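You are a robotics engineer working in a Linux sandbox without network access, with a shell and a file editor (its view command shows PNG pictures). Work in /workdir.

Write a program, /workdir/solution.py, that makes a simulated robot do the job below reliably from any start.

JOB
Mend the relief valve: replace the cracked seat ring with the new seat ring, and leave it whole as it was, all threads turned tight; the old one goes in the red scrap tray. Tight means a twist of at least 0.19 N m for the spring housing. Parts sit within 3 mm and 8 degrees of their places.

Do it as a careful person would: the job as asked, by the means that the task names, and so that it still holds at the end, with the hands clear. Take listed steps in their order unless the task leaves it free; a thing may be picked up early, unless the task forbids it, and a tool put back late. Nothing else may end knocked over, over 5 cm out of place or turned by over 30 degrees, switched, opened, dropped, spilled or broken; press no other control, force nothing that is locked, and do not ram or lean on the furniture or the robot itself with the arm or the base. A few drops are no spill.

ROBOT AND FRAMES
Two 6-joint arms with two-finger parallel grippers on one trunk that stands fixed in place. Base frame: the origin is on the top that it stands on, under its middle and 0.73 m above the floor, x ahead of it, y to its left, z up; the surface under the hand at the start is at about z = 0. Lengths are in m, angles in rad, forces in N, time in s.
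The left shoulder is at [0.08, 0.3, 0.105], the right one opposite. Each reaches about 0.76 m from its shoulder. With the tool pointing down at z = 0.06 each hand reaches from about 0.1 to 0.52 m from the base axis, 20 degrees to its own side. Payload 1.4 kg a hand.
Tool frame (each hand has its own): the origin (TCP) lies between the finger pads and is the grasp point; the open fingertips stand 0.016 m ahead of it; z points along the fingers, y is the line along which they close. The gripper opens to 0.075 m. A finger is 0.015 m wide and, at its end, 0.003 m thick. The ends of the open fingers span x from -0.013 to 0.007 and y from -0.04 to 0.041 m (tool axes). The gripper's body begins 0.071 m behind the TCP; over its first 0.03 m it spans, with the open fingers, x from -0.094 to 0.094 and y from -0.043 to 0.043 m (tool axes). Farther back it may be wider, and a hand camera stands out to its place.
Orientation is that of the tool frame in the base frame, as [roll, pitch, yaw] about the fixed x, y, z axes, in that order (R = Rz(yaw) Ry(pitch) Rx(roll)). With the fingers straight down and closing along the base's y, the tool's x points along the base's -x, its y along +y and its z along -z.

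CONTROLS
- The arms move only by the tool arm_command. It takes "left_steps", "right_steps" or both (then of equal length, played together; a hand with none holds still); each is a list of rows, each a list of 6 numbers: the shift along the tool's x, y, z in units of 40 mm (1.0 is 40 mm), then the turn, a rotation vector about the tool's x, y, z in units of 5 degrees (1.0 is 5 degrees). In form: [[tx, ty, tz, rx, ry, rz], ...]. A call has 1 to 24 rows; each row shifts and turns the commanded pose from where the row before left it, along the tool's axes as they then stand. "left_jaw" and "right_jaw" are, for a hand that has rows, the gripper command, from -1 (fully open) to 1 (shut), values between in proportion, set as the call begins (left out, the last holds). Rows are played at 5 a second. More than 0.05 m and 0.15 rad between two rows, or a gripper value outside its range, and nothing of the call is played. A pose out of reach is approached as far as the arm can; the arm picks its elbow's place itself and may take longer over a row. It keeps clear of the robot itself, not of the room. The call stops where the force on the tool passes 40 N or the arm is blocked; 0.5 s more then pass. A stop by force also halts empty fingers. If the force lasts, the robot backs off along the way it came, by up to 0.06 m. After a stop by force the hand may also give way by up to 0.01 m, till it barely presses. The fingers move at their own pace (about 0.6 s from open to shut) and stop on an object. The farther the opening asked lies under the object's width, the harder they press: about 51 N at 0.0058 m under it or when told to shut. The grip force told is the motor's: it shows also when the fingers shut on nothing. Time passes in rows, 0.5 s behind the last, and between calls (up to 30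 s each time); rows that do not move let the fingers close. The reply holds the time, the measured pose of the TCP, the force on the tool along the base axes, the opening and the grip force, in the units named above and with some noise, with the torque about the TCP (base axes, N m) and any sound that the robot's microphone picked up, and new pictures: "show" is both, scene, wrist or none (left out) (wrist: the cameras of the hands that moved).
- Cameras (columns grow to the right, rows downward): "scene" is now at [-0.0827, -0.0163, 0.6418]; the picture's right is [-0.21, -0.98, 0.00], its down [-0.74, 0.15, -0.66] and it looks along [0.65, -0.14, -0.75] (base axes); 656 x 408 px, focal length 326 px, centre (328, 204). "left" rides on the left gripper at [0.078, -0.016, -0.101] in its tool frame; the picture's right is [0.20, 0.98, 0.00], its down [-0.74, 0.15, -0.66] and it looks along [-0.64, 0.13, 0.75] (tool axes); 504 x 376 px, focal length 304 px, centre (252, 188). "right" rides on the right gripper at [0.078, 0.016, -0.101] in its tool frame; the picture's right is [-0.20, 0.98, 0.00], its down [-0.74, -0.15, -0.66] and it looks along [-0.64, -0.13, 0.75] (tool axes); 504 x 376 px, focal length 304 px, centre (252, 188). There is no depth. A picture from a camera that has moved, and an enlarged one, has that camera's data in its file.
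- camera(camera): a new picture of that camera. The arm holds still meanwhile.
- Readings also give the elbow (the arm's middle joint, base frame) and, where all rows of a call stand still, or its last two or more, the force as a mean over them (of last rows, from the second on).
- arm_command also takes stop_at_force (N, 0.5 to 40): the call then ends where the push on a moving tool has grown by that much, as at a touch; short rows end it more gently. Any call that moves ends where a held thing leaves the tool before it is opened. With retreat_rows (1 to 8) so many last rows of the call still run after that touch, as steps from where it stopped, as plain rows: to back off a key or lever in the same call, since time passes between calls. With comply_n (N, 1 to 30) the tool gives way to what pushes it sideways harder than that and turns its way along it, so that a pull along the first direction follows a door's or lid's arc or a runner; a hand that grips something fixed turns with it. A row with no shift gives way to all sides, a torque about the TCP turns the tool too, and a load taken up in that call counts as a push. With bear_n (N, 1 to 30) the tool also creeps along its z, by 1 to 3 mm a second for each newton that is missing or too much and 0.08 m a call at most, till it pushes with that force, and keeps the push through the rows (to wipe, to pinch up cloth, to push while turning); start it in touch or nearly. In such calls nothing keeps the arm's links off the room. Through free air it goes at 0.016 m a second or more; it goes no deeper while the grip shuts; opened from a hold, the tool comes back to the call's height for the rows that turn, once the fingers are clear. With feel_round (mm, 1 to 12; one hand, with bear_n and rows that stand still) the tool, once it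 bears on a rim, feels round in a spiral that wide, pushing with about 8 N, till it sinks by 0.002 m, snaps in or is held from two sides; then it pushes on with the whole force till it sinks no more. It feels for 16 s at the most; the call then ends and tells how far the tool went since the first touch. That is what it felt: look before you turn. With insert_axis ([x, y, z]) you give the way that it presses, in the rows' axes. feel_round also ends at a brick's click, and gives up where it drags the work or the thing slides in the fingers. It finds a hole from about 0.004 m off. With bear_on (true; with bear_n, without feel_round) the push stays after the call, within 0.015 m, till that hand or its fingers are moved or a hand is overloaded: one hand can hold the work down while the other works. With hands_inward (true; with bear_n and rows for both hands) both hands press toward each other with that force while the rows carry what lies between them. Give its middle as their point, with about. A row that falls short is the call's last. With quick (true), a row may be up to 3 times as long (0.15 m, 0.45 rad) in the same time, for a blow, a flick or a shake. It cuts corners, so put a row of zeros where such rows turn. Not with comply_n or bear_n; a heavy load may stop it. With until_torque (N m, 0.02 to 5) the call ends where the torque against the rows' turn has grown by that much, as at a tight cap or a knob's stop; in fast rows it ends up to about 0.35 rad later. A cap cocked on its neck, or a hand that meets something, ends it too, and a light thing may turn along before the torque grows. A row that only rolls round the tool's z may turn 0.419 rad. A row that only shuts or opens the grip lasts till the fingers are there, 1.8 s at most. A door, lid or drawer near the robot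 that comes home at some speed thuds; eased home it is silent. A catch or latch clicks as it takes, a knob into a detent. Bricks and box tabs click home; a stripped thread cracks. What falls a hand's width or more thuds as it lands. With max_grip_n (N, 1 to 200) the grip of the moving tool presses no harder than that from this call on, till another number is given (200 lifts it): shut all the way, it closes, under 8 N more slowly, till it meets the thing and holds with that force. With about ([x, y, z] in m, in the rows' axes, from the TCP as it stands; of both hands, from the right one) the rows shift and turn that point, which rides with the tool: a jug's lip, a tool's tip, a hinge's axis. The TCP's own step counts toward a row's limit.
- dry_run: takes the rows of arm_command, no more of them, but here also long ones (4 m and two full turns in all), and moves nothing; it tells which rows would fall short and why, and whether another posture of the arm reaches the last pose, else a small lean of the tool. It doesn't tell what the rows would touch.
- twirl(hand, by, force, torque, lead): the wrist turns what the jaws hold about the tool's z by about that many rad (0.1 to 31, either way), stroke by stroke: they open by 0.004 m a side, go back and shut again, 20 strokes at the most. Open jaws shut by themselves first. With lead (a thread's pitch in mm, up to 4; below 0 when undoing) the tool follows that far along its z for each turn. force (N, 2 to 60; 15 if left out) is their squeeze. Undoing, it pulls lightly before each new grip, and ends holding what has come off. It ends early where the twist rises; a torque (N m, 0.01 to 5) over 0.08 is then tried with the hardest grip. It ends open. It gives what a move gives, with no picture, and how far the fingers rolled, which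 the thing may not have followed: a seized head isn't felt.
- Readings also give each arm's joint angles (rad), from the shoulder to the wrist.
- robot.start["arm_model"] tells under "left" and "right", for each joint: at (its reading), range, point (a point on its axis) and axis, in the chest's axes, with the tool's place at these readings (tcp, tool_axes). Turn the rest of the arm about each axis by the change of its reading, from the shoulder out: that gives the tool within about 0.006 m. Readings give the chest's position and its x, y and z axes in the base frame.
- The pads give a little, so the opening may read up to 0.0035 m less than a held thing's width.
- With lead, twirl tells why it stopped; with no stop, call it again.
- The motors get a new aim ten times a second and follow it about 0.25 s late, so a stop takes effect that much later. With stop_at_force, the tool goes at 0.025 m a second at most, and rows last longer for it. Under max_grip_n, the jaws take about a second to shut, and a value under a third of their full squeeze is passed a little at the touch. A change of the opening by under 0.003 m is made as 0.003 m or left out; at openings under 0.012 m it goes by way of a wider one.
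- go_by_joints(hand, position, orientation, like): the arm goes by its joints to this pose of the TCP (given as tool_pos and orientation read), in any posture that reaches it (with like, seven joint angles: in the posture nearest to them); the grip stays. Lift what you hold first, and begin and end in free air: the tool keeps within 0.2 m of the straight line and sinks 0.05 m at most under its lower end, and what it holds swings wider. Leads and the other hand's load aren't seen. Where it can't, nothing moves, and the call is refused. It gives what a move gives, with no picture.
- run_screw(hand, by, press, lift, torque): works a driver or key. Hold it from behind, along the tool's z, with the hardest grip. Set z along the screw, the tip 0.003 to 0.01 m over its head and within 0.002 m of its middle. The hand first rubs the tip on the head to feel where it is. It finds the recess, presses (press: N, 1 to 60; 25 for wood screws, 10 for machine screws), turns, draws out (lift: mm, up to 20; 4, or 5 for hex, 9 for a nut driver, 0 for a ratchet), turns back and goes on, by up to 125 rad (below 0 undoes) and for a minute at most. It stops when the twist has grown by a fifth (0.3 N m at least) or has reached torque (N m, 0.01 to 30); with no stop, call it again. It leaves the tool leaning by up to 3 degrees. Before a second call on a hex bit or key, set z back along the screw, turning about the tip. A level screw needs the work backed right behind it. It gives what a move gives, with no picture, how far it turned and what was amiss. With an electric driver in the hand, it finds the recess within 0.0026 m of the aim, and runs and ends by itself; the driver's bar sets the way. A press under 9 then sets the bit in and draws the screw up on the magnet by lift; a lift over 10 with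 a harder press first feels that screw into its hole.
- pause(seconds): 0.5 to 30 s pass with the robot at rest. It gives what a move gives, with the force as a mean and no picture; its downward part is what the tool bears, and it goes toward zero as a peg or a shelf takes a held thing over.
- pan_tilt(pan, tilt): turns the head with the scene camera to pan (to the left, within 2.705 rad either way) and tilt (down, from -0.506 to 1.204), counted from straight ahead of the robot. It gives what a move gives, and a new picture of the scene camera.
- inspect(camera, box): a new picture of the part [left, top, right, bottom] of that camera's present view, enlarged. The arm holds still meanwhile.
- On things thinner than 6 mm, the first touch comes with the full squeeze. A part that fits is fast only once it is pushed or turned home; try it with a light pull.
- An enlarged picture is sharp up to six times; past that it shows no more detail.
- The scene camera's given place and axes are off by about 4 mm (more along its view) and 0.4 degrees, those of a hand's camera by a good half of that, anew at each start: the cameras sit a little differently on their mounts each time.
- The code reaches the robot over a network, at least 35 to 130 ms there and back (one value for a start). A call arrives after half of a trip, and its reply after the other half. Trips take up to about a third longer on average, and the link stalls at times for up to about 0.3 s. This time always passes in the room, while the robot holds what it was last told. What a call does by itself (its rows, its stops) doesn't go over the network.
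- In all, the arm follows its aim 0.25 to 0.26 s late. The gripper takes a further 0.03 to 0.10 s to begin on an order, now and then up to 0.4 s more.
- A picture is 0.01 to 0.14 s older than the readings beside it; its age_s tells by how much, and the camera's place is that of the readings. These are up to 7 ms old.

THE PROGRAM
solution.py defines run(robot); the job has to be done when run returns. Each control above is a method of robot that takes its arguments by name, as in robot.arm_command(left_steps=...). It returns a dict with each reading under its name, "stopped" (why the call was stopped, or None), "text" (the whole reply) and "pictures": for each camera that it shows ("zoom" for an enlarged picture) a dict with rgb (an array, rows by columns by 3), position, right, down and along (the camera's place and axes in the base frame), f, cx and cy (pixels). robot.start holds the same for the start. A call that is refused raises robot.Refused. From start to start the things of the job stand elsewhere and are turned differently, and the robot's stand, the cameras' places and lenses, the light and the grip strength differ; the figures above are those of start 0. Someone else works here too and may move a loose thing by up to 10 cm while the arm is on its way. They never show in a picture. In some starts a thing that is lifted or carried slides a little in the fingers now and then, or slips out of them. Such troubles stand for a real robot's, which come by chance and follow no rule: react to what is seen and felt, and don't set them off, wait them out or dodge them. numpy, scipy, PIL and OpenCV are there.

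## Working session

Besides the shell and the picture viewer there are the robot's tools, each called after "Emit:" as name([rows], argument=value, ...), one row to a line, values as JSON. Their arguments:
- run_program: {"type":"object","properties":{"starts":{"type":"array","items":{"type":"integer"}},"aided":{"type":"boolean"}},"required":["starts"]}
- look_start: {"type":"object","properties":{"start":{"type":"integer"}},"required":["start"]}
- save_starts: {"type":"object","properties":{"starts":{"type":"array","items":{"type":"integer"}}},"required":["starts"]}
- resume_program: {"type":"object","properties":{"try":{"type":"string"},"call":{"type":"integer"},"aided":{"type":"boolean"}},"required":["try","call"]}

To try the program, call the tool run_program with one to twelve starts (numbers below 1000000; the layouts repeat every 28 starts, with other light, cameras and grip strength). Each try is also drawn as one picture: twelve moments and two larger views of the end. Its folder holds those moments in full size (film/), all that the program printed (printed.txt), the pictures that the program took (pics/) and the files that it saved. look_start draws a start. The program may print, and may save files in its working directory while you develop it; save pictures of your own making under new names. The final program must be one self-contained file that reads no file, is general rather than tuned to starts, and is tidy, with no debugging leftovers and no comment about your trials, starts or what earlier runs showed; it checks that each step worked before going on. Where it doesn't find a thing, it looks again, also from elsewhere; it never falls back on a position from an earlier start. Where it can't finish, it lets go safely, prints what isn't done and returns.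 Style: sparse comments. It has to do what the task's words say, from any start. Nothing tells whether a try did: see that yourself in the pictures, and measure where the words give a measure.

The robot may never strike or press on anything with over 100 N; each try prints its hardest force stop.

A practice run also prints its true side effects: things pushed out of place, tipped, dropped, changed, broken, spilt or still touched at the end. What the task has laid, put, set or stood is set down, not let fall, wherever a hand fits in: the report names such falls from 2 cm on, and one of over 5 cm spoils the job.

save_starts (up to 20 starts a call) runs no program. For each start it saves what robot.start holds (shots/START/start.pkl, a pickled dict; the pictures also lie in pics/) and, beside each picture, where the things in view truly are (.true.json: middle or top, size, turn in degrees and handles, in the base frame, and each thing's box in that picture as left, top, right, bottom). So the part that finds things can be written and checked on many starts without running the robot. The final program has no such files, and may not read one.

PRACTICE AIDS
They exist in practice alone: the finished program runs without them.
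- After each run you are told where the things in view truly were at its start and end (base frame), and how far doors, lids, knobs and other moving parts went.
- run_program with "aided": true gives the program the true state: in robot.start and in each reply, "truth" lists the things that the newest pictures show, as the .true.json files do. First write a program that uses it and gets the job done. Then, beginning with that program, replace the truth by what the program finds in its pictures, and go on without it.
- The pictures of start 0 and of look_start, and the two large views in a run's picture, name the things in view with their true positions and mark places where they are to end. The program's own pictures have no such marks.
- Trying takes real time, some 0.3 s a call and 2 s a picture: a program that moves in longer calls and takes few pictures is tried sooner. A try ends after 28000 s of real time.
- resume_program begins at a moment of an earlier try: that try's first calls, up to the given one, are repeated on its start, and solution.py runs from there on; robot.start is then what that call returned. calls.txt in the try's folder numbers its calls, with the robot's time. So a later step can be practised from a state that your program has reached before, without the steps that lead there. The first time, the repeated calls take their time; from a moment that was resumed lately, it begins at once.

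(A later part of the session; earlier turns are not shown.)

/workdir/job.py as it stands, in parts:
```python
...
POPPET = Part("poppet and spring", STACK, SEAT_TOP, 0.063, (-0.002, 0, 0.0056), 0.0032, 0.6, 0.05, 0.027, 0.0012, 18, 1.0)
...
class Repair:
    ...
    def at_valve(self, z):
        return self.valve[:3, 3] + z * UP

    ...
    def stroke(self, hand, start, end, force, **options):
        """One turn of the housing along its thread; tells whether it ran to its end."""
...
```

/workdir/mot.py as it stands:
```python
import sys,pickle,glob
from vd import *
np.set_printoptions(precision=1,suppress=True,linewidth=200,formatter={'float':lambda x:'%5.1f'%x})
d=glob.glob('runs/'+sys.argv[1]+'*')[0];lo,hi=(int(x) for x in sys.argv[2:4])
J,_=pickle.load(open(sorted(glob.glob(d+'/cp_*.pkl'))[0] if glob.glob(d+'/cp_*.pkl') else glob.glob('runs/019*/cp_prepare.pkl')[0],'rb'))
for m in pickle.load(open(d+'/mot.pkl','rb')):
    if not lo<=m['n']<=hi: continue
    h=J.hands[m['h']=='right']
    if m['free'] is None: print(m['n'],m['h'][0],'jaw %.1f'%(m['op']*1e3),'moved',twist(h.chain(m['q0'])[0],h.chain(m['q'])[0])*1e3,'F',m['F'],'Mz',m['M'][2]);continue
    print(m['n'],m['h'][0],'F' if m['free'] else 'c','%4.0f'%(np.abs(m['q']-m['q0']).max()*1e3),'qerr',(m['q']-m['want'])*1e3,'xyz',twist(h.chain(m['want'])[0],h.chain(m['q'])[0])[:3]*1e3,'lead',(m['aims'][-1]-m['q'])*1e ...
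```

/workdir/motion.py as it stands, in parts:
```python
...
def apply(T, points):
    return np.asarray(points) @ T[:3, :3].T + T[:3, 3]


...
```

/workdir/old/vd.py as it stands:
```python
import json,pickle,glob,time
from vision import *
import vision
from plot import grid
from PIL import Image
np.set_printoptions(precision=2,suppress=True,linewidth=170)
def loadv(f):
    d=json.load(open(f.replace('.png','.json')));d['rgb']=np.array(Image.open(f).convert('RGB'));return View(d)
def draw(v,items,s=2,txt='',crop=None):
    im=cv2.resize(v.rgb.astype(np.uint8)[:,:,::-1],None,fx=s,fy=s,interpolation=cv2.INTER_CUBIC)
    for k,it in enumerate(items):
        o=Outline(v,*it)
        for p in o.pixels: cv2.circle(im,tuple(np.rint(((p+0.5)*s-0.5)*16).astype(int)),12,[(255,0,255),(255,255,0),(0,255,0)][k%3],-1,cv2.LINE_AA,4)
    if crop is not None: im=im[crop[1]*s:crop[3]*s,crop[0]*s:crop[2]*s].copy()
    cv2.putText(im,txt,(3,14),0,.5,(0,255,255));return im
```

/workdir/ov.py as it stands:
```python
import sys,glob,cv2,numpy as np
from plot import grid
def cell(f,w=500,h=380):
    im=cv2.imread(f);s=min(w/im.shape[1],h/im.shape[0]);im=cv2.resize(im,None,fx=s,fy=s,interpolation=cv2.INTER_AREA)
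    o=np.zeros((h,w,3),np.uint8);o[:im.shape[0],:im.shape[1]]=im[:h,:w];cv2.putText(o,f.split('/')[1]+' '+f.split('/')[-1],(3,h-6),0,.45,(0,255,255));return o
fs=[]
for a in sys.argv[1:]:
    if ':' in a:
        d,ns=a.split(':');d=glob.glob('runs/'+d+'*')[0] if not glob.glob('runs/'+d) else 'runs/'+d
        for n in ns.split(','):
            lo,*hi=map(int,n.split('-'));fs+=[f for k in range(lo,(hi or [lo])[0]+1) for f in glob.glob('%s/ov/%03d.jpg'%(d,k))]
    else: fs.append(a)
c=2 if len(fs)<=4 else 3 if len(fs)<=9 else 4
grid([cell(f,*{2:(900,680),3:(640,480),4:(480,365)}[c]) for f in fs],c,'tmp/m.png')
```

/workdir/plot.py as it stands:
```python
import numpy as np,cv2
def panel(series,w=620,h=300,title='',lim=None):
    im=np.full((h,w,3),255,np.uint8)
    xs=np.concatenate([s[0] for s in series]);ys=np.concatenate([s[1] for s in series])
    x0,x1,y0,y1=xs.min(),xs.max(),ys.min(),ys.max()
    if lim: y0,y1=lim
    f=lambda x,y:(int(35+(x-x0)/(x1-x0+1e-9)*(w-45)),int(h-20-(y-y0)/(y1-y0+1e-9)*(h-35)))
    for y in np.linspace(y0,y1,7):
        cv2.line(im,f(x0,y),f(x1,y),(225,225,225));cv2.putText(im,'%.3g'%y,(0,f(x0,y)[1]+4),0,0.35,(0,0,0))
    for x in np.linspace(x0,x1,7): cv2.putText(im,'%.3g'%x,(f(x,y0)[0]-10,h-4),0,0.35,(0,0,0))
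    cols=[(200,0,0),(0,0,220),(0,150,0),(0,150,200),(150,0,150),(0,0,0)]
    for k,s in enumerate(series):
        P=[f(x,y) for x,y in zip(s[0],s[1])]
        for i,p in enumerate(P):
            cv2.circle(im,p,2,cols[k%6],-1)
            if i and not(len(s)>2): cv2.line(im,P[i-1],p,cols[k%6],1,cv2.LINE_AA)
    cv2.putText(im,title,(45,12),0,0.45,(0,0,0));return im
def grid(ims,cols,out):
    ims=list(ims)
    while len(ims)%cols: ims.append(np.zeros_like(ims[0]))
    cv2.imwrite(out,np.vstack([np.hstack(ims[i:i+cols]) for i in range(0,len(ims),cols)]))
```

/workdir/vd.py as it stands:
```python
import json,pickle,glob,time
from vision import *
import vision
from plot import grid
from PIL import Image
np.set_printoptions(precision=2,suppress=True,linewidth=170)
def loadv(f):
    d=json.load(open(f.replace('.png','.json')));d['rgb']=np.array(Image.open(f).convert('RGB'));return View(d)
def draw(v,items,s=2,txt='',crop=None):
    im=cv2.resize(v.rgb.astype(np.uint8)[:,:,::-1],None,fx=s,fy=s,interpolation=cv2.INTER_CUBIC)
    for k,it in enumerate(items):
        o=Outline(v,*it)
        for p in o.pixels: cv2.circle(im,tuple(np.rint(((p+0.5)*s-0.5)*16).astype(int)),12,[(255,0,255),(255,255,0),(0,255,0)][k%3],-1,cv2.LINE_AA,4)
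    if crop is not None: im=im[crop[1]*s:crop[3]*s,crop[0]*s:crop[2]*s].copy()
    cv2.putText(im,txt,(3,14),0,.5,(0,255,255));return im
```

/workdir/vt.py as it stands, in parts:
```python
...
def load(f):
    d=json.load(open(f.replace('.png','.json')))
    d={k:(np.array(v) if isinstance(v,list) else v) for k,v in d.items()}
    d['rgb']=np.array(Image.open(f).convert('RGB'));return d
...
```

Emit:
run_program(starts=[0,2,6])

```text
start 0: the program ran to its end; ended at 726 s after 484 calls; force stops 0; side effects: none; picture: runs/034_start0/film.png
truly, at the start (base frame, m): spring housing middle [0.33, -0.02, 0.097], turned -90.0 degrees; scrap top [0.259, -0.209, 0.004], turned -99.0 degrees; small parts board middle [0.34, 0.2, 0.015], turned -90.0 degrees; red scrap tray middle [0.259, -0.209, 0.018], turned -99.0 degrees; hex key set middle [0.54, 0.4, 0.014], turned -80.0 degrees; spring clamp middle [0.369, 0.5, 0.012], turned -20.0 degrees; ear defenders middle [0.42, -0.51, 0.041], turned -78.0 degrees; relief valve leaflet middle [0.572, -0.092, 0.133], turned -87.0 degrees
truly, at the end (base frame, m): spring housing middle [0.33, -0.02, 0.097], turned 2.0 degrees; cracked seat ring middle [0.258, -0.21, 0.01], turned -113.0 degrees; scrap top [0.259, -0.209, 0.004], turned -99.0 degrees; small parts board middle [0.34, 0.2, 0.015], turned -90.0 degrees; ear defenders middle [0.42, -0.51, 0.041], turned -78.0 degrees; red scrap tray middle [0.259, -0.209, 0.018], turned -99.0 degrees; spring clamp middle [0.369, 0.5, 0.012], turned -20.0 degrees; hex key set middle [0.54, 0.4, 0.014], turned -80.0 degrees; relief valve leaflet middle [0.572, -0.092, 0.133], turned -87.0 degrees

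start 2: the program ran to its end; ended at 367 s after 260 calls; force stops 0; side effects: none; picture: runs/034_start2/film.png
truly, at the start (base frame, m): new seat ring middle [0.237, -0.038, 0.006], turned -57.0 degrees; spring housing middle [0.33, -0.02, 0.097], turned -90.0 degrees; scrap top [0.356, -0.222, 0.004], turned -104.0 degrees; red scrap tray middle [0.356, -0.222, 0.018], turned -104.0 degrees; small parts board middle [0.34, 0.2, 0.015], turned -90.0 degrees; hex key set middle [0.54, 0.4, 0.014], turned -80.0 degrees; spring clamp middle [0.369, 0.5, 0.012], turned -20.0 degrees; ear defenders middle [0.42, -0.51, 0.041], turned -78.0 degrees; relief valve leaflet middle [0.592, -0.131, 0.133], turned -91.0 degrees; air silencer middle [0.35, 0.705, 0.044], turned -90.0 degrees; wheel valve middle [0.261, 0.713, 0.045], turned -98.0 degrees
truly, at the end (base frame, m): new seat ring middle [0.33, -0.02, 0.068], turned -33.0 degrees; valve poppet middle [0.33, -0.021, 0.101], turned -89.0 degrees; spring plate middle [0.33, -0.021, 0.086], turned -89.0 degrees; valve spring middle [0.33, -0.021, 0.105], turned -89.0 degrees; spring button middle [0.33, -0.021, 0.128], turned -89.0 degrees; spring housing middle [0.215, 0.042, 0.022], turned 82.0 degrees; cracked seat ring middle [0.355, -0.223, 0.01], turned -122.0 degrees; scrap top [0.356, -0.222, 0.004], turned -104.0 degrees; red scrap tray middle [0.356, -0.222, 0.018], turned -104.0 degrees; small parts board middle [0.34, 0.2, 0.015], turned -90.0 degrees; ear defenders middle [0.42, -0.51, 0.041], turned -78.0 degrees; spring clamp middle [0.369, 0.5, 0.012], turned -20.0 degrees; hex key set middle [0.54, 0.4, 0.014], turned -80.0 degrees; relief valve leaflet middle [0.592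, -0.131, 0.133], turned -91.0 degrees
66, in main
    log('==',st);getattr(J,st)();save(J,st)
                 ~~~~~~~~~~~~~^^
  File "/workdir/job.py", line 652, in fit_housing
    self.transfer(self.main, CASE, self.put_housing_on)
    ~~~~~~~~~~~~~^^^^^^^^^^^^^^^^^^^^^^^^^^^^^^^^^^^^^^
  File "/workdir/job.py", line 355, in transfer
    self.fetch(hand, part)
    ~~~~~~~~~~^^^^^^^^^^^^
  File "/workdir/job.py", line 336, in fetch
    if self.pick_up(hand, part):
       ~~~~~~~~~~~~^^^^^^^^^^^^
  File "/workdir/job.py", line 288, in pick_up
    raise Trouble(f"the {part.name} is lost")
motion.Trouble: the spring housing is lost

start 6: the program ran to its end; ended at 499 s after 376 calls; force stops 0; side effects: rf bonnet is still touched; picture: runs/034_start6/film.png
truly, at the start (base frame, m): new seat ring middle [0.227, 0.238, 0.006], turned -133.0 degrees; spring housing middle [0.33, 0.18, 0.097], turned -90.0 degrees; scrap top [0.343, -0.117, 0.004], turned -64.0 degrees; ear defenders middle [0.42, -0.31, 0.041], turned -78.0 degrees; small parts board middle [0.34, 0.4, 0.015], turned -90.0 degrees; red scrap tray middle [0.343, -0.117, 0.018], turned -64.0 degrees; relief valve leaflet middle [0.592, 0.071, 0.133], turned -99.0 degrees; hex key set middle [0.54, 0.6, 0.014], turned -80.0 degrees; spring clamp middle [0.369, 0.7, 0.012], turned -20.0 degrees
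truly, at the end (base frame, m): valve poppet middle [0.33, 0.18, 0.101], turned -82.0 degrees; spring plate middle [0.329, 0.18, 0.086], turned -83.0 degrees; spring housing middle [0.332, 0.177, 0.111], turned -20.0 degrees; cracked seat ring middle [0.344, -0.112, 0.01], turned -121.0 degrees; scrap top [0.343, -0.117, 0.004], turned -64.0 degrees; red scrap tray middle [0.343, -0.117, 0.018], turned -64.0 degrees; relief valve leaflet middle [0.592, 0.071, 0.133], turned -99.0 degrees; small parts board middle [0.34, 0.4, 0.015], turned -90.0 degrees; ear defenders middle [0.42, -0.31, 0.041], turned -78.0 degrees
Traceback (most recent call last):
  File "/workdir/harness.py", line 66, in main
    log('==',st);getattr(J,st)();save(J,st)
                 ~~~~~~~~~~~~~^^
  File "/workdir/job.py", line 652, in fit_housing
    self.transfer(self.main, CASE, self.put_housing_on)
    ~~~~~~~~~~~~~^^^^^^^^^^^^^^^^^^^^^^^^^^^^^^^^^^^^^^
  File "/workdir/job.py", line 357, in transfer
    return put(hand)
  File "/workdir/job.py", line 516, in put_housing_on
    raise Trouble("the spring housing does not go onto its thread")
motion.Trouble: the spring housing does not go onto its thread
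```

```bash
cd /workdir; cat > brief.sh <<'EOF'
#!/bin/bash
# brief.sh run from-step [to-step]
for d in runs/$1*; do echo "## $d"; sed -n "/== ${2:-prepare}/,/== ${3:-zzz}/p" $d/log.txt | grep -av '^  File\|^    \|offsets\|\.s sup 0\.[789]\|] held\|Traceback\|^$\|see_held sup 0\.[789]\|watch_housing sup 0\.[89]\|merit 3.0\|] stroke.*Mz -\?0\.[01]' | cut -c1-140; done
EOF
./brief.sh 034_start0
```

```text
## runs/034_start0
[0 0] == prepare
[2 1]   fit001 <genexpr> sup 0.83 [-2.6  7.6  0.   0.   0.   6. ]
[2 1]   fit002 <genexpr> sup 0.58 [ -2.6   7.7   0.    0.    0.  270.7]
[2 1]   fit003 <genexpr> sup 0.57 [ -2.6   7.7   0.    0.    0.  147.1]
[2 1]   fit004 <genexpr> sup 0.56 [-2.6  7.7  0.   0.   0.  75. ]
[3 1]   fit005 find_fingers sup 1.00 [ 0.2 -1.8 -1.5  0.   0.   0. ]
[6 5]   fit006 find_fingers sup 0.91 [ 1.5 -1.9 -3.1  0.   0.   0. ]
[11 9]   fit007 find sup 0.21 [ 5.3 -0.8  0.3  0.   0.   0. ]
[12 9]   fit008 find sup 0.26 [ 8.9 -0.7  0.5  0.   0.   0. ]
[13 9]   fit009 find sup 0.20 [ -0.8 -10.3  -0.1   0.    0.    0. ]
[14 9]   fit010 find sup 0.19 [4.4 5.1 0.2 0.  0.  0. ]
[25 27] == remove_housing
[75 172] lift risen 10.7 slid [ 0.02  0.14 -0.03 -2.64  0.3   0.34] op 43.8
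[76 174]   STOP arm_command stopped in row 3 (right hand): the held thing left the tool; the commanded pose is now the measured one
[77 175] the spring housing slipped out of the fingers
[81 181]   fit019 may_be_on_valve sup 0.98 [-4.   0.1  5.  -6.   1.3 -0. ]
[94 195] lift risen 8.2 slid [ -1.19   0.05   0.54   0.08 -17.94   0.19] op 43.5
[95 196]   STOP arm_command stopped in row 3 (right hand): the held thing left the tool; the commanded pose is now the measured one
[96 198] the spring housing slipped out of the fingers
[100 203]   fit023 may_be_on_valve sup 0.97 [-4.1  0.1  5.1 -5.9  1.  -0. ]
[111 216] lift risen 8.7 slid [-0.45  0.05  0.11 -1.61 -8.36  0.38] op 43.8
[125 231]   fit029 park_housing sup 0.82 [-1.5 -4.9  2.2  0.   0.   0. ]
[127 236] == remove_poppet
[220 322] lift risen 5.5 slid [ 0.03 -0.05 -0.17  0.01 -6.45  0.01] op 27.0
[223 328] == scrap_old_ring
[240 346] lift risen 10.1 slid [ -0.39  -0.07   0.5   -0.33 -10.51   0.67] op 23.5
[240 346] choose [ 0.27 -0.21  0.  ] swing 0.00 lean 0.30 merit 1.5
[252 359] in tray True
[252 359] == fit_new_ring
[254 359]   fit052 find sup 0.70 [-3.5  0.2 -0.1  0.   0.   0. ]
[256 362] choose [ 0.4  -0.01 -0.  ] swing -0.60 lean 0.15 merit -0.5
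[259 367]   fit053 pick_up sup 0.76 [-1.  -1.9 -0.3  0.   0.   0. ]
[261 368]   fit054 pick_up sup 0.67 [-1.1  0.6  0.1  0.   0.   0. ]
[263 370]   fit055 pick_up sup 0.48 [ 0.7  0.1 -0.7  0.   0.   0. ]
[268 376]   fit056 find sup 0.70 [-3.5  0.2 -0.1  0.   0.   0. ]
[270 378] choose [ 0.4  -0.01 -0.  ] swing -0.60 lean 0.15 merit -0.5
[273 383]   fit057 pick_up sup 0.74 [-1.3 -2.  -0.1  0.   0.   0. ]
[275 384]   fit058 pick_up sup 0.62 [-0.5  0.4  0.   0.   0.   0. ]
[277 386]   fit059 pick_up sup 0.49 [ 0.1  0.5 -0.9  0.   0.   0. ]
[282 392]   fit060 find sup 0.69 [-1.6  0.2 -0.   0.   0.   0. ]
[284 394] choose [ 0.4  -0.01 -0.  ] swing -0.60 lean 0.15 merit -0.5
[287 399]   fit061 pick_up sup 0.73 [-1.4 -1.6 -0.1  0.   0.   0. ]
[289 400]   fit062 pick_up sup 0.67 [-0.3  0.2 -0.1  0.   0.   0. ]
[291 402]   fit063 pick_up sup 0.48 [-0.3  0.2 -0.5  0.   0.   0. ]
[296 408]   fit064 find sup 0.69 [-3.5  0.2 -0.1  0.   0.   0. ]
[298 410] choose [ 0.4  -0.01 -0.  ] swing -0.60 lean 0.15 merit -0.5
[301 415]   fit065 pick_up sup 0.74 [-2.4 -0.4 -0.2  0.   0.   0. ]
[303 416]   fit066 pick_up sup 0.66 [ 0.7 -1.2  0.2  0.   0.   0. ]
[305 418]   fit067 pick_up sup 0.47 [-0.   0.2 -0.6  0.   0.   0. ]
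[310 424]   fit068 find sup 0.69 [-3.5  0.2 -0.1  0.   0.   0. ]
[312 426] choose [ 0.4  -0.01 -0.  ] swing -0.60 lean 0.15 merit -0.5
[315 431]   fit069 pick_up sup 0.76 [-1.9 -1.   0.   0.   0.   0. ]
[317 432]   fit070 pick_up sup 0.66 [ 0.6 -0.8 -0.5  0.   0.   0. ]
[319 434]   fit071 pick_up sup 0.46 [-0.7  0.6 -0.3  0.   0.   0. ]
[324 439]   fit072 find sup 0.69 [-3.5  0.2 -0.1  0.   0.   0. ]
[326 441] choose [ 0.4  -0.01 -0.  ] swing -0.60 lean 0.15 merit -0.5
[329 446]   fit073 pick_up sup 0.73 [-2.7 -0.1 -0.3  0.   0.   0. ]
[331 448]   fit074 pick_up sup 0.65 [ 0.9 -1.1  0.1  0.   0.   0. ]
[333 449]   fit075 pick_up sup 0.52 [-0.1  0.2 -0.7  0.   0.   0. ]
[336 453]   fit076 see_held sup 0.53 [  0.3   0.5   0.3   0.7 -28.7  -0.1]
[336 453]   fit077 see_held sup 0.53 [  0.7   0.5   8.    2.3 -38.8  -0.1]
[338 455]   fit078 see_held sup 0.66 [-0.5  0.2  0.2 -2.8 -1.4 -0.1]
[338 455]   fit079 see_held sup 0.66 [-0.5  0.2  8.2 -3.7 -0.9 -0.1]
[338 455] lift risen 7.8 slid [ 0.03  0.01 -0.09  2.76 -2.09 -0.4 ] op 24.1
[342 460]   fit080 see_held sup 0.63 [  0.9   0.9  -1.9 -24.7  24.3  -0. ]
[342 460]   fit081 see_held sup 0.65 [  1.2   1.1   5.6 -30.4  29.1  -0. ]
[346 461]   fit084 see_held sup 0.62 [ 0.1  0.3 -0.4 -5.   2.2  0. ]
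[346 461]   fit085 see_held sup 0.47 [  2.8   1.9   2.1 -72.   74.3  -0.2]
[346 461] miss [-0.67  0.37 -2.98]
[349 463]   fit087 see_held sup 0.67 [ 0.2  0.2 -0.2 -1.5  0.3  0. ]
[349 463]   fit088 see_held sup 0.63 [ 0.5  0.4  7.2 -4.9  4.5 -0. ]
[349 463] seated [0.35 0.69 1.08]
[353 467]   fit090 seat sup 0.88 [ -0.3  -0.3   1.3  -3.5 -11.    0. ]
[353 467] left [ -0.32  -0.3    1.27  -3.55 -11.     0.01]
[355 471] == fit_poppet
[362 477] miss [-1.15  2.51 -3.39]
[368 481] miss [ 0.03  0.32 -0.56]
[371 482] seated [ 0.45 -0.15  0.5 ]
[375 486]   fit100 seat sup 0.90 [-0.1  0.2  0.   8.8 10.1 -0. ]
[375 486] left [-0.15  0.16  0.03  8.77 10.13 -0.  ]
[377 491] == fit_housing
[382 495]   fit101 find sup 0.95 [-9.9 -1.2 -0.5  0.   0.   0. ]
[387 503]   fit102 pick_up sup 0.91 [0.9 2.6 1.7 0.  0.  0. ]
[389 505]   fit103 pick_up sup 0.83 [-0.4 -0.1 -0.6  0.   0.   0. ]
[391 506]   fit104 pick_up sup 0.82 [-1.1  1.  -0.5  0.   0.   0. ]
[396 512] lift risen 11.4 slid [-0.18  0.13 -0.25 -1.96 -5.64  1.71] op 43.5
[403 520]   fit110 watch_housing sup 0.64 [-1.  -1.5  0.6 -2.   0.7 -0. ]
[403 520] housing at [  0.45  -1.14 159.29] [-13.59 -14.15]
[405 522] housing at [  0.2   -0.91 138.63] [8.77 5.68]
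[407 524]   fit114 watch_housing sup 1.00 [ 0.4 -0.9 -0.3 -2.2  2.5 -0. ]
[407 524] housing at [  0.29  -0.66 112.62] [9.42 9.69]
[409 526]   fit116 watch_housing sup 1.00 [ 0.2  0.2 -0.7 -1.8  1.5  0. ]
[409 526] housing at [-0.61  0.48 85.09] [6.36 8.37]
[411 528] housing at [-1.62 -0.15 65.08] [7.2  8.84]
[414 529] housing at [-0.08  0.88 65.87] [-0.59  6.66]
[416 531] housing at [-0.46  1.05 60.95] [-3.74 -8.21]
[418 536] housing at [ -0.02  -2.05 144.22] [-0.37 -3.21]
[424 540] housing at [  0.09  -0.34 142.66] [ 5.5  -5.94]
[426 542]   fit128 watch_housing sup 1.00 [ 0.2 -0.5 -1.  -2.9  1.8 -0. ]
[426 542] housing at [ -0.73  -0.4  111.39] [8.42 6.64]
[428 544] housing at [-1.85 -1.04 85.78] [9.88 7.41]
[430 545] housing at [-0.55  0.11 87.92] [ 0.79 -1.22]
[432 547] housing at [-0.72  0.14 66.38] [-1.77  3.05]
[434 549] housing at [ 1.49 -1.58 54.97] [-3.74  2.08]
[438 555] == screw_on
[474 707]   STOP arm_command stopped in row 22 (right hand): the torque grew by the amount asked; the commanded pose is now the measured one
[479 720]   STOP arm_command stopped in row 20 (right hand): the torque grew by the amount asked; the commanded pose is now the measured one
[484 726]   fit138 screw_on sup 0.91 [-0.9 -0.4  1.4  0.   0.   0. ]
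[484 726]   fit139 screw_on sup 0.81 [ 0.   0.  -2.3  0.   0.   0. ]
[484 726] final foot 49.7
[484 726] end
```

```bash
cd /workdir; ./brief.sh 034_start2 fit_housing;  ./brief.sh 034_start6 fit_new_ring
```

```text
## runs/034_start2
[219 322] == fit_housing
[224 326]   fit062 find sup 0.96 [-9.  -7.  -1.2  0.   0.   0. ]
[229 335]   fit063 pick_up sup 0.94 [-0.3  1.9  1.4  0.   0.   0. ]
[231 337]   fit064 pick_up sup 0.94 [-1.8  0.2 -0.5  0.   0.   0. ]
[233 338]   fit065 pick_up sup 0.80 [-0.3  0.6 -0.3  0.   0.   0. ]
[239 344] lift risen 9.7 slid [-0.14 -0.04 -0.08  1.72 -3.8  -0.47] op 44.9
[240 346]   STOP arm_command stopped in row 5 (right hand): the held thing left the tool; the commanded pose is now the measured one
[241 348] the spring housing slipped out of the fingers
[245 354]   fit068 may_be_on_valve sup 0.17 [ -2.5   4.4  -2.3 -58.9 -31.2  -0.2]
[247 354]   fit069 find sup 0.14 [-5.6 -9.6 -0.2  0.   0.   0. ]
[257 365]   fit070 find sup 0.13 [-6.  -9.6 -0.1  0.   0.   0. ]
[260 367]   fit071 find sup 0.17 [ -1.7 -12.4   0.1   0.    0.    0. ]
motion.Trouble: the spring housing is lost
[260 367] end
## runs/034_start6
[150 275] == fit_new_ring
[152 275]   fit029 find sup 0.88 [-2.  -2.  -0.1  0.   0.   0. ]
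[157 284]   fit030 pick_up sup 0.74 [-1.  -0.9  2.4  0.   0.   0. ]
[159 285]   fit031 pick_up sup 0.71 [-0.9  0.2  0.   0.   0.   0. ]
[161 287]   fit032 pick_up sup 0.73 [-0.7  0.3 -0.3  0.   0.   0. ]
[166 292] lift risen 11.1 slid [-0.28  0.06  0.33 -1.58 -8.19 -0.72] op 23.9
[170 298]   fit035 see_held sup 0.58 [ 0.5 -0.5 -1.5  8.7 18.4  0. ]
[170 298]   fit036 see_held sup 0.69 [ 1.4 -0.7  5.1 23.5 53.6  0.1]
[174 301]   fit039 see_held sup 0.69 [ -1.    0.1   1.3  -8.9 -25.9  -0.1]
[174 301] miss [-3.59  1.35 -0.46]
[183 308] miss [-0.71 -0.16  0.49]
[186 309]   fit044 see_held sup 0.69 [ 0.  -0.   0.   1.8  0.3  0. ]
[186 309] seated [-0.67 -0.22  1.12]
[190 314]   fit047 seat sup 0.86 [ -0.2  -0.3   0.6 -15.3 -17.5  -0.1]
[190 314] left [ -0.17  -0.34   0.64 -15.28 -17.45  -0.06]
[192 318] == fit_poppet
[199 326] miss [-1.43  0.67  1.71]
[208 332] miss [-0.1   0.41  2.  ]
[211 334] seated [ 0.33  1.05 10.32]
[214 336] miss [-1.33 -0.12  2.58]
[230 348] miss [0.03 0.31 1.83]
[233 350] seated [ 0.57  1.35 -0.38]
[237 355]   fit063 seat sup 0.87 [ -0.6   0.5  -0.1 -23.4  12.8  -0. ]
[237 355] left [ -0.55   0.55  -0.05 -23.39  12.75  -0.03]
[239 361] == fit_housing
[241 361]   fit064 find sup 0.98 [-5.5  5.9  0.5  0.   0.   0. ]
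[247 370]   fit065 pick_up sup 0.92 [ 1.2 -2.6  0.9  0.   0.   0. ]
[249 372]   fit066 pick_up sup 0.95 [ 0.3  2.  -1.1  0.   0.   0. ]
[251 373]   fit067 pick_up sup 0.88 [-0.3  0.3 -0.2  0.   0.   0. ]
[256 379] lift risen 10.2 slid [-0.19 -0.01 -0.19 -0.81 -5.4  -0.15] op 44.8
[263 389]   fit073 watch_housing sup 0.57 [-3.2  0.8 -0.3  0.9  2.4  0. ]
[263 389] housing at [ -4.56   2.23 158.91] [ 2.4  10.73]
[265 391] housing at [  0.13   0.64 146.49] [1.29 7.27]
[267 394] housing at [  0.17  -1.68 114.5 ] [0.99 1.53]
[269 396]   fit079 watch_housing sup 0.73 [-0.5 -0.2 -0.5  5.7  9.8  0. ]
[269 396] housing at [-0.06 -1.45 87.69] [12.61 -7.07]
[271 398]   fit081 watch_housing sup 0.70 [-1.8  1.   0.2  6.  21.3  0.1]
[271 398] housing at [ 2.44 -2.15 79.23] [-5.04  7.82]
[273 401]   fit083 watch_housing sup 0.19 [ 2.3  0.3  1.   2.4 15.1 -0.1]
[273 401] housing at [ 28.25 -13.37  79.02] [-101.44   54.23]
[275 405]   fit085 watch_housing sup 0.38 [-7.7 -1.   6.5 -2.   0.4  0. ]
[275 405] housing at [ -5.38  -2.43 149.94] [-7.19  8.56]
[282 410]   fit087 watch_housing sup 0.43 [-6.6 -0.8  7.5 -2.1 -4.8  0. ]
[282 410] housing at [ -6.7   -0.7  150.46] [-4.29  5.24]
[284 413]   fit089 watch_housing sup 0.23 [-5.4  0.3 -0.8 -3.1 -9.   0. ]
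[284 413] housing at [ 18.04 -10.88 136.86] [-118.55   53.51]
[286 416]   fit091 watch_housing sup 0.22 [-4.8 -0.1  2.8  3.8 -7.2 -0. ]
[286 416] housing at [ 6.17 -5.41 94.36] [-41.99  11.27]
[297 425]   fit093 watch_housing sup 0.34 [-1.8  0.4  1.1  3.6  0.1 -0.3]
[297 425] housing at [-1.14  0.52 90.79] [ 1.57 -7.95]
[299 428]   fit095 watch_housing sup 0.41 [-2.2 -0.1  0.4  2.  -3.9 -0. ]
[299 428] housing at [ 5.17 -2.33 72.59] [-31.86  10.25]
[301 430]   fit097 watch_housing sup 0.31 [-1.3  0.2  1.5 -0.1  1.4 -0.3]
[301 430] housing at [ 4.47 -2.61 63.93] [-26.14  10.06]
[303 434]   fit099 watch_housing sup 0.26 [-3.3  0.8  0.2 -1.6 -1.2 -0. ]
[303 434] housing at [ -1.09   0.68 141.43] [-7.27  3.17]
[309 439]   fit101 watch_housing sup 0.30 [ -2.4   0.1  -0.1  -0.6 -10.6   0.1]
[309 439] housing at [ -1.92  -0.33 141.88] [-13.12   4.41]
[311 442]   fit103 watch_housing sup 0.23 [-2.4  0.2  0.8 -0.  -0.7 -0. ]
[311 442] housing at [  8.38  -4.97 128.34] [-52.32  24.43]
[313 444]   fit105 watch_housing sup 0.35 [-2.3  0.4  0.5  1.7  2.3 -0.2]
[313 444] housing at [ 1.41 -1.82 91.48] [-14.06   5.71]
[328 457]   fit107 watch_housing sup 0.34 [-1.6  0.1  0.8  3.2 -0.1 -0.1]
[328 457] housing at [-0.2  -0.89 90.56] [-5.73 -0.59]
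[343 470]   fit109 watch_housing sup 0.33 [-1.8  0.2  0.9  3.1 -0.3  0.3]
[343 470] housing at [-0.38 -0.82 90.84] [-5.76 -0.04]
[358 482]   fit111 watch_housing sup 0.33 [-2.4 -0.1  0.7  3.8  2.8  0.1]
[358 482] housing at [-0.1   0.07 89.86] [-0.9  -5.36]
[374 497]   fit113 watch_housing sup 0.36 [-1.3 -0.6  1.   2.2 -9.3  0. ]
[374 497] housing at [ 5.29 -3.57 72.82] [-39.57   9.92]
[376 499]   fit115 watch_housing sup 0.36 [-1.9 -0.3  1.   0.3 13.8 -0.2]
[376 499] housing at [ 5.15 -2.85 63.12] [-16.73  15.22]
motion.Trouble: the spring housing does not go onto its thread
[376 499] end
```

```bash
cd /workdir; sed -n '/== remove_poppet/,/== scrap/p' runs/034_start0/log.txt | cut -c1-150; python mot.py 034_start0 128 165 | cut -c1-190
```

```text
[127 236] == remove_poppet
[128 237] choose [ 0.34 -0.02  0.07] swing 0.00 lean 0.60 merit 3.0
[131 241]   fit030 sight_boss.s sup 0.88 [-1.7 -2.2  0.1 -1.3  7.3  0. ]
[133 243]   fit031 sight_boss.s sup 0.85 [-1.7 -1.7  0.9 -1.8  2.1 -1.3]
[143 252]   fit032 sight_boss.s sup 0.88 [ 0.8  1.1 -0.2  1.1  0.9  2. ]
[147 257] choose [ 0.34 -0.02  0.07] swing 0.00 lean 0.60 merit 3.0
[151 260]   fit033 sight_boss.s sup 0.89 [-0.1  0.2  0.1  1.5 -0.7 -1.2]
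[153 261]   fit034 sight_boss.s sup 0.85 [ 1.4  0.6 -0.2 -0.2 -0.6  3.8]
[159 267]   fit035 sight_boss.s sup 0.88 [-0.5 -0.2 -0.1 -0.4  0.9 -0.1]
[163 272] choose [ 0.34 -0.02  0.07] swing 0.00 lean 0.60 merit 3.0
[167 275]   fit036 sight_boss.s sup 0.89 [-0.6 -0.5  0.2  0.6 -0.5 -2.6]
[169 276]   fit037 sight_boss.s sup 0.84 [-0.6 -0.5  0.1 -0.5  0.6 -1.5]
[179 286]   fit038 sight_boss.s sup 0.88 [ 0.6  0.6 -0.2 -0.1  0.3  1.9]
[183 291] choose [ 0.34 -0.02  0.07] swing 0.00 lean 0.60 merit 3.0
[187 294]   fit039 sight_boss.s sup 0.88 [ 0.1  0.1 -0.   1.6 -1.2 -1. ]
[189 295]   fit040 sight_boss.s sup 0.84 [ 1.1  0.6 -0.1 -0.2 -0.1  2.4]
[196 302]   fit041 sight_boss.s sup 0.86 [-0.3 -0.1  0.1 -1.3  1.4  0.8]
[200 306] choose [ 0.34 -0.02  0.07] swing 0.00 lean 0.60 merit 3.0
[204 309]   fit042 sight_boss.s sup 0.88 [-0.9 -0.7  0.2  0.6 -0.9 -4.1]
[206 310]   fit043 sight_boss.s sup 0.86 [ 0.5 -0.1 -0.  -1.1  0.   1.3]
[217 321]   fit044 sight_boss.s sup 0.86 [-0.2 -0.1  0.  -0.2  0.3  0.4]
[218 321]   fit045 see_held sup 0.89 [-0.2 -0.   0.3 -4.8 -4.3  0. ]
[218 321] held [-1.77  0.18  7.9 ] axis [-0.57 -0.   -0.82] op 27.0
[220 322]   fit046 see_held sup 0.89 [-0.1  0.2 -0.1 -5.2 -3.   0. ]
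[220 322] held [-1.74  0.14  7.72] axis [-0.56 -0.   -0.83] op 27.0
[220 322] lift risen 5.5 slid [ 0.03 -0.05 -0.17  0.01 -6.45  0.01] op 27.0
[223 328] == scrap_old_ring
129 l F  953 qerr [ -0.1  -2.3  19.8  -4.0  -1.6   6.7] xyz [ -2.5   2.2  -5.6] lead [  4.3  14.3 -29.5  -5.0   8.9  -1.1] Fz -4.0 Mz 0.01 op 49.9 0.1
130 l F  185 qerr [ -1.5  -2.1  17.4 -10.0  -0.1   1.7] xyz [ -1.0   1.9  -4.3] lead [  1.3  13.9  -7.8   0.8   7.2  -7.5] Fz 3.2 Mz 0.01 op 49.9 0.1
132 l F  140 qerr [  3.9   3.1  17.6   1.5   3.0   8.6] xyz [ -4.6   3.2  -7.3] lead [  0.4   9.5 -27.1 -10.3 -10.4  -2.9] Fz -0.9 Mz -0.02 op 49.9 0.1
134 l F   13 qerr [ -0.1   5.2   6.5   0.7  -0.5   1.0] xyz [ -1.5   1.6  -4.3] lead [  4.4   7.6 -16.1  -9.8  -6.8  -6.6] Fz -1.8 Mz 0.02 op 49.9 0.1
135 l c    6 qerr [  0.0   0.0   0.0   0.0   0.0   0.0] xyz [  0.0   0.0   0.0] lead [  0.6 -17.8   0.0  -9.8   1.5  -1.1] Fz -1.8 Mz -0.08 op 49.9 0.1
136 l c    2 qerr [  0.0   0.0   0.0   0.0   0.0   0.0] xyz [  0.0   0.0   0.0] lead [  2.2 -21.0  -0.1 -11.0   0.1  -0.7] Fz -0.3 Mz -0.03 op 49.9 0.1
137 l c    2 qerr [  0.0   0.0   0.0   0.0   0.0   0.0] xyz [  0.0   0.0   0.0] lead [  0.9 -21.2  -0.7  -0.5  -9.1  -2.2] Fz 0.6 Mz -0.04 op 49.9 0.1
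138 l c    4 qerr [  0.0   0.0   0.0   0.0   0.0   0.0] xyz [  0.0   0.0   0.0] lead [  3.2 -20.0  -0.8  -1.2  -0.0  -1.3] Fz -1.3 Mz 0.03 op 49.9 0.0
139 l c    8 qerr [  0.0   0.0   0.0   0.0   0.0   0.0] xyz [  0.0   0.0   0.0] lead [  0.2  -6.1  -2.7  -3.8 -11.2  -3.4] Fz 1.0 Mz 0.0 op 49.9 0.1
140 l c    4 qerr [  0.0   0.0   0.0   0.0   0.0   0.0] xyz [  0.0   0.0   0.0] lead [  2.0  -8.5  -2.0   9.0  -2.4  -2.2] Fz -1.2 Mz 0.04 op 49.9 0.0
141 l F    1 qerr [  0.7   0.1   0.5  -0.8   0.7   0.5] xyz [ -0.1  -0.1  -0.1] lead [ -0.8  -0.2  -0.6   0.9  -0.9  -0.6] Fz 1.3 Mz -0.01 op 49.9 0.1
142 l jaw 31.9 moved [  0.7   1.2  -0.3   2.6  -0.7   5.2] F [0.4, -0.9, 1.6] Mz 0.01
144 l F    1 qerr [ -0.4   0.3   0.2  -1.2   0.4  -0.0] xyz [  0.3   0.0  -0.1] lead [  0.3  -0.4  -0.0   1.1  -0.5  -0.1] Fz 3.9 Mz 0.01 op 31.9 15.0
145 l jaw 49.9 moved [  0.0   0.1  -0.1   0.1   0.1   0.0] F [1.9, -1.7, 2.1] Mz 0.01
146 l F  131 qerr [ -2.6  10.1   4.9   0.9  -0.2  -1.7] xyz [ -0.1   1.8  -5.5] lead [  2.6 -22.1 -14.5   8.2   0.2   1.7] Fz -4.1 Mz 0.01 op 49.9 0.0
148 l F  224 qerr [ -1.9   2.1   6.2  -2.3  -0.5   1.2] xyz [  0.1   0.8  -2.7] lead [  1.8   9.8 -15.8  11.5   0.5  -1.4] Fz -3.5 Mz 0.03 op 49.9 0.2
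149 l F   15 qerr [ -1.7  10.7  -1.0   3.8  -4.5   1.4] xyz [ -0.1  -0.1  -4.0] lead [  5.8 -22.6  10.4 -12.8  -2.9  -7.3] Fz 2.7 Mz 0.03 op 49.9 0.0
150 l F  174 qerr [  1.8   3.9  -5.4  10.3   2.8   4.2] xyz [ -0.9   0.4  -0.5] lead [  2.5 -15.8  15.1 -19.4   4.6  -9.8] Fz 3.4 Mz -0.04 op 49.9 0.0
152 l F  136 qerr [ -1.6   7.0   2.6   2.0   1.4   5.8] xyz [ -0.4   1.4  -3.8] lead [ -2.7   5.7 -12.1 -11.1  -1.4 -11.4] Fz -0.4 Mz 0.05 op 49.9 0.1
154 l F   15 qerr [ -1.0   1.3   4.3   3.4   0.8   5.6] xyz [ -1.1   1.8  -2.3] lead [ -3.2 -13.8   5.1 -12.5  -0.8 -11.1] Fz 1.6 Mz 0.03 op 49.9 0.0
155 l c    3 qerr [  0.0   0.0   0.0   0.0   0.0   0.0] xyz [  0.0   0.0   0.0] lead [ -1.0  -1.3   0.8 -13.0  -0.5  -1.0] Fz 0.9 Mz 0.02 op 49.9 0.1
156 l c    4 qerr [  0.0   0.0   0.0   0.0   0.0   0.0] xyz [  0.0   0.0   0.0] lead [  0.1 -15.8   0.7 -10.3   2.3   0.0] Fz 0.6 Mz 0.0 op 49.9 0.1
157 l F    1 qerr [ -0.3   0.4   0.6  -1.4   1.2   1.3] xyz [  0.3   0.0  -0.2] lead [  0.3  -0.2  -0.8   1.5  -1.2  -1.4] Fz 0.7 Mz 0.05 op 49.9 0.1
158 l jaw 31.6 moved [ -0.4  -0.2  -0.0  -0.4   1.5  -1.8] F [-1.2, 1.6, 1.6] Mz 0.06
160 l F    1 qerr [  0.1   0.2  -0.5  -0.2   0.6   0.7] xyz [  0.2  -0.1   0.1] lead [  0.0  -0.1   0.3   0.3  -0.6  -0.7] Fz 2.0 Mz 0.0 op 31.6 14.7
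161 l jaw 49.6 moved [ -0.1  -0.1  -0.1   0.3  -0.2  -0.7] F [-0.6, 1.6, 0.7] Mz 0.02
162 l F  125 qerr [ -1.3   1.4  11.9  -4.7  -0.8   0.4] xyz [ -1.0   1.7  -4.2] lead [  1.4 -13.4 -21.3  13.6   0.9  -0.3] Fz -3.9 Mz 0.01 op 49.6 0.0
164 l F  209 qerr [ -3.6   3.4  13.6  -9.8   0.5  -1.5] xyz [  0.9   1.3  -5.0] lead [  3.5   8.4 -22.9  18.6  -0.4   1.4] Fz -5.2 Mz 0.02 op 49.6 0.1
165 l F    7 qerr [ -2.8  10.9   0.6  -1.7  -2.1   2.8] xyz [  1.1  -0.3  -4.1] lead [  7.1 -22.9   8.9  -7.3   9.5  -8.5] Fz 2.6 Mz -0.02 op 49.6 0.2
```

```bash
cd /workdir; python ov.py 034_start6:72-73,78-83 034_start0:55
```

```text
(no output)
```

View /workdir/tmp/m.png

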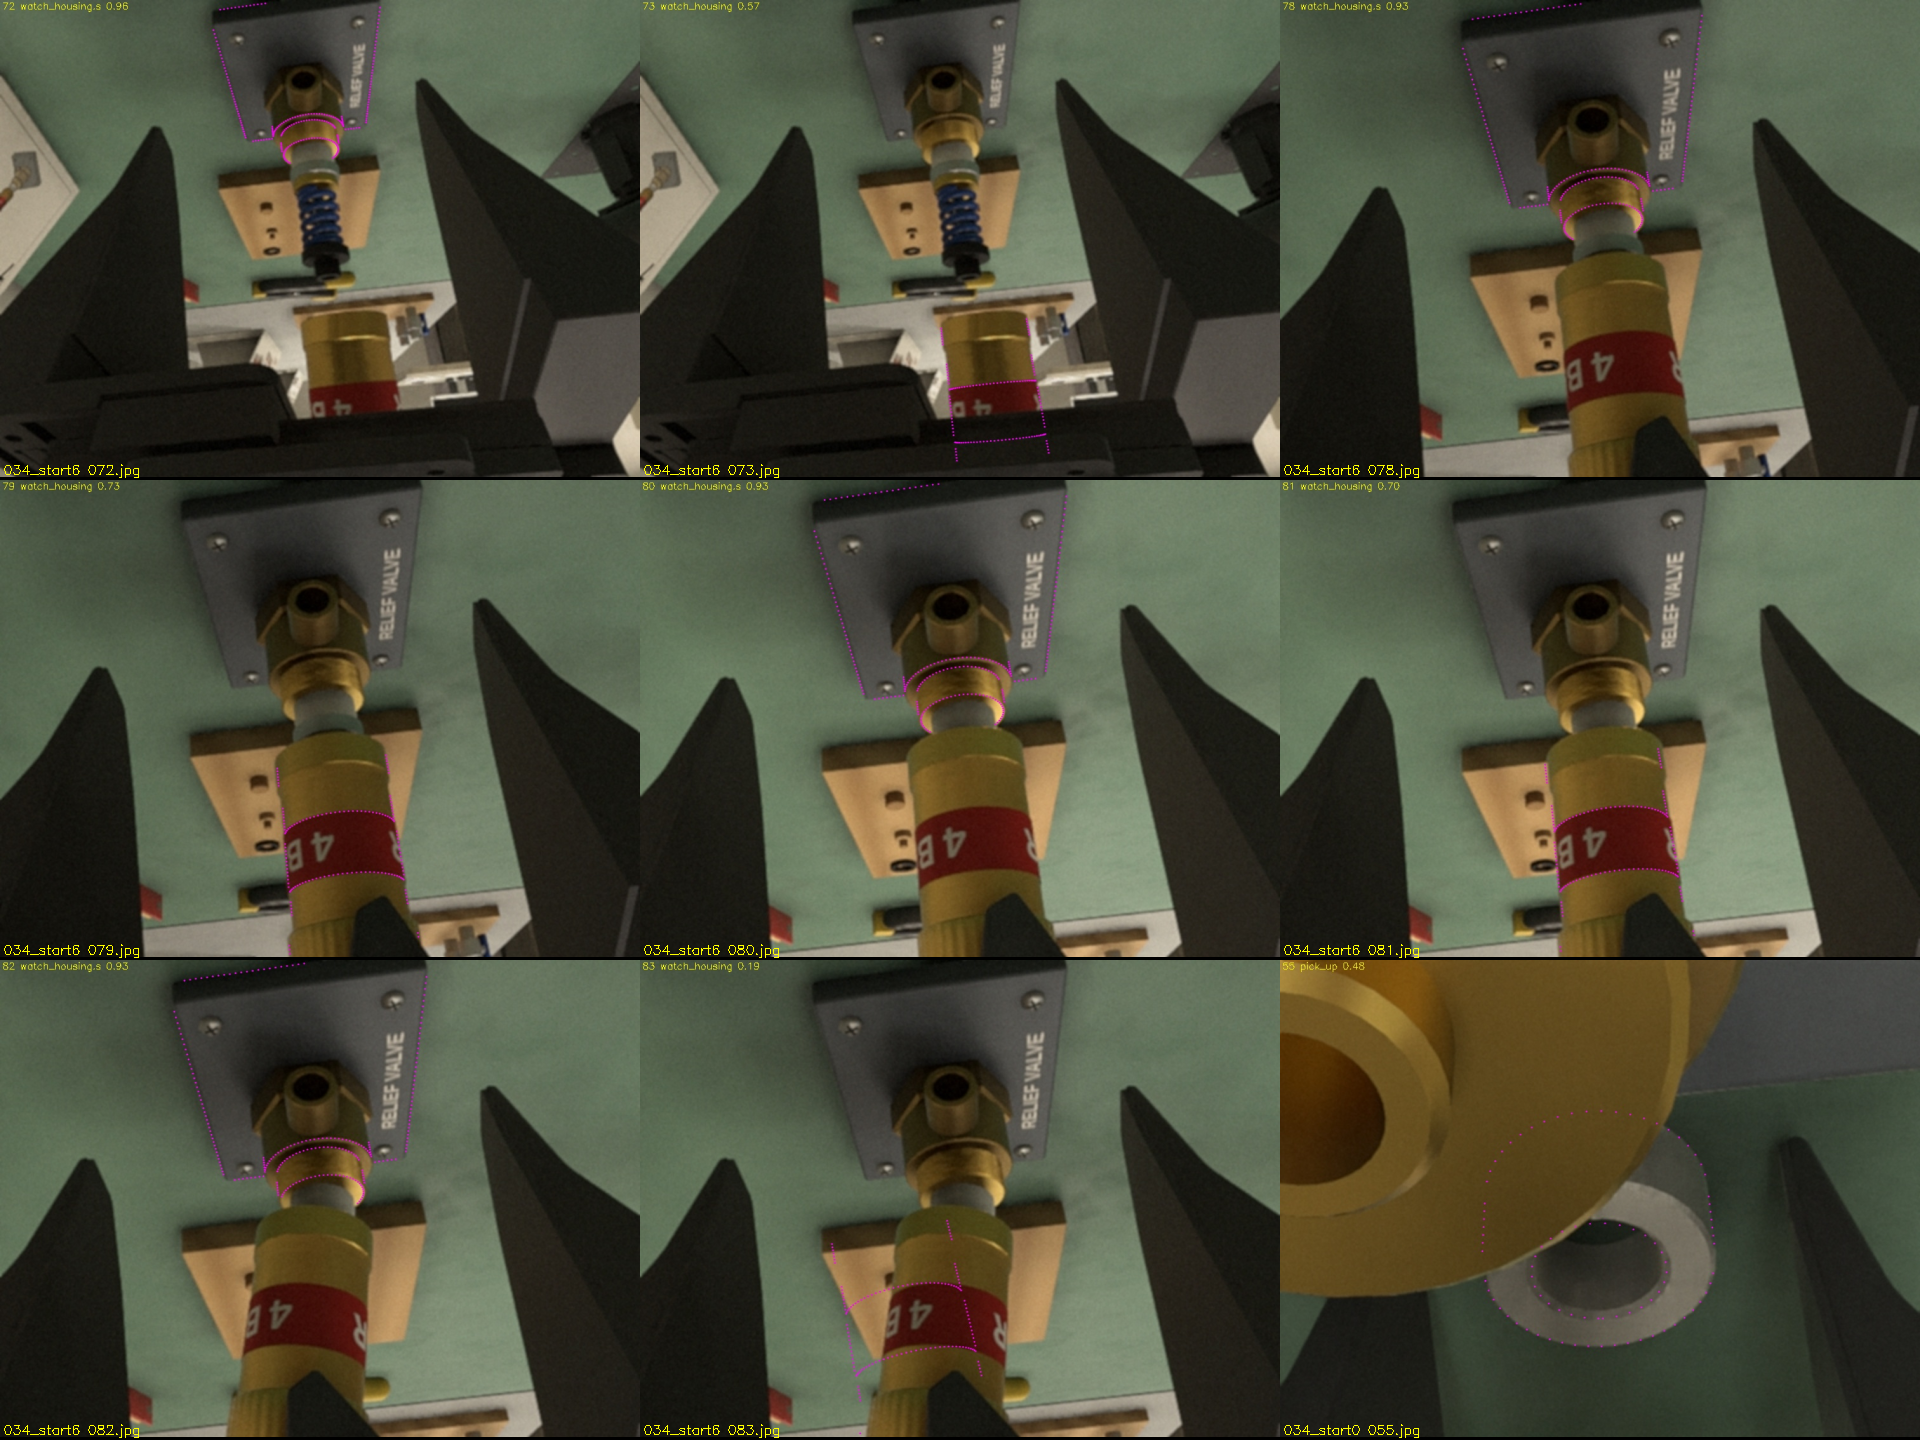

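```bash
cd /workdir; python ov.py 034_start0:32,35,44,45; python - <<'EOF'
import pickle,numpy as np
from job import *
np.set_printoptions(precision=1,suppress=True)
J,_=pickle.load(open('runs/034_start0/cp_remove_poppet.pkl','rb'))
for m in pickle.load(open('runs/034_start0/mot.pkl','rb')):
    if 128<m['n']<222 and m['free'] is None: print(m['n'],'%.1f'%(m['op']*1e3),(apply(m['pose'],POPPET.at)-J.at_valve(0.0772))*1e3)
EOF
```

```text
142 31.9 [ 0.7  1.6 -2.3]
145 49.9 [-0.   0.8 -2.2]
158 31.6 [-0.4  0.  -1.9]
161 49.6 [ 0.1  0.2 -1.8]
178 30.7 [-0.5  1.9 -2. ]
181 50.2 [-0.9  2.1 -1.8]
195 33.1 [ 0.   0.2 -2.2]
198 49.9 [ 0.2  0.4 -2.6]
216 27.0 [-1.   0.7 -1. ]
```

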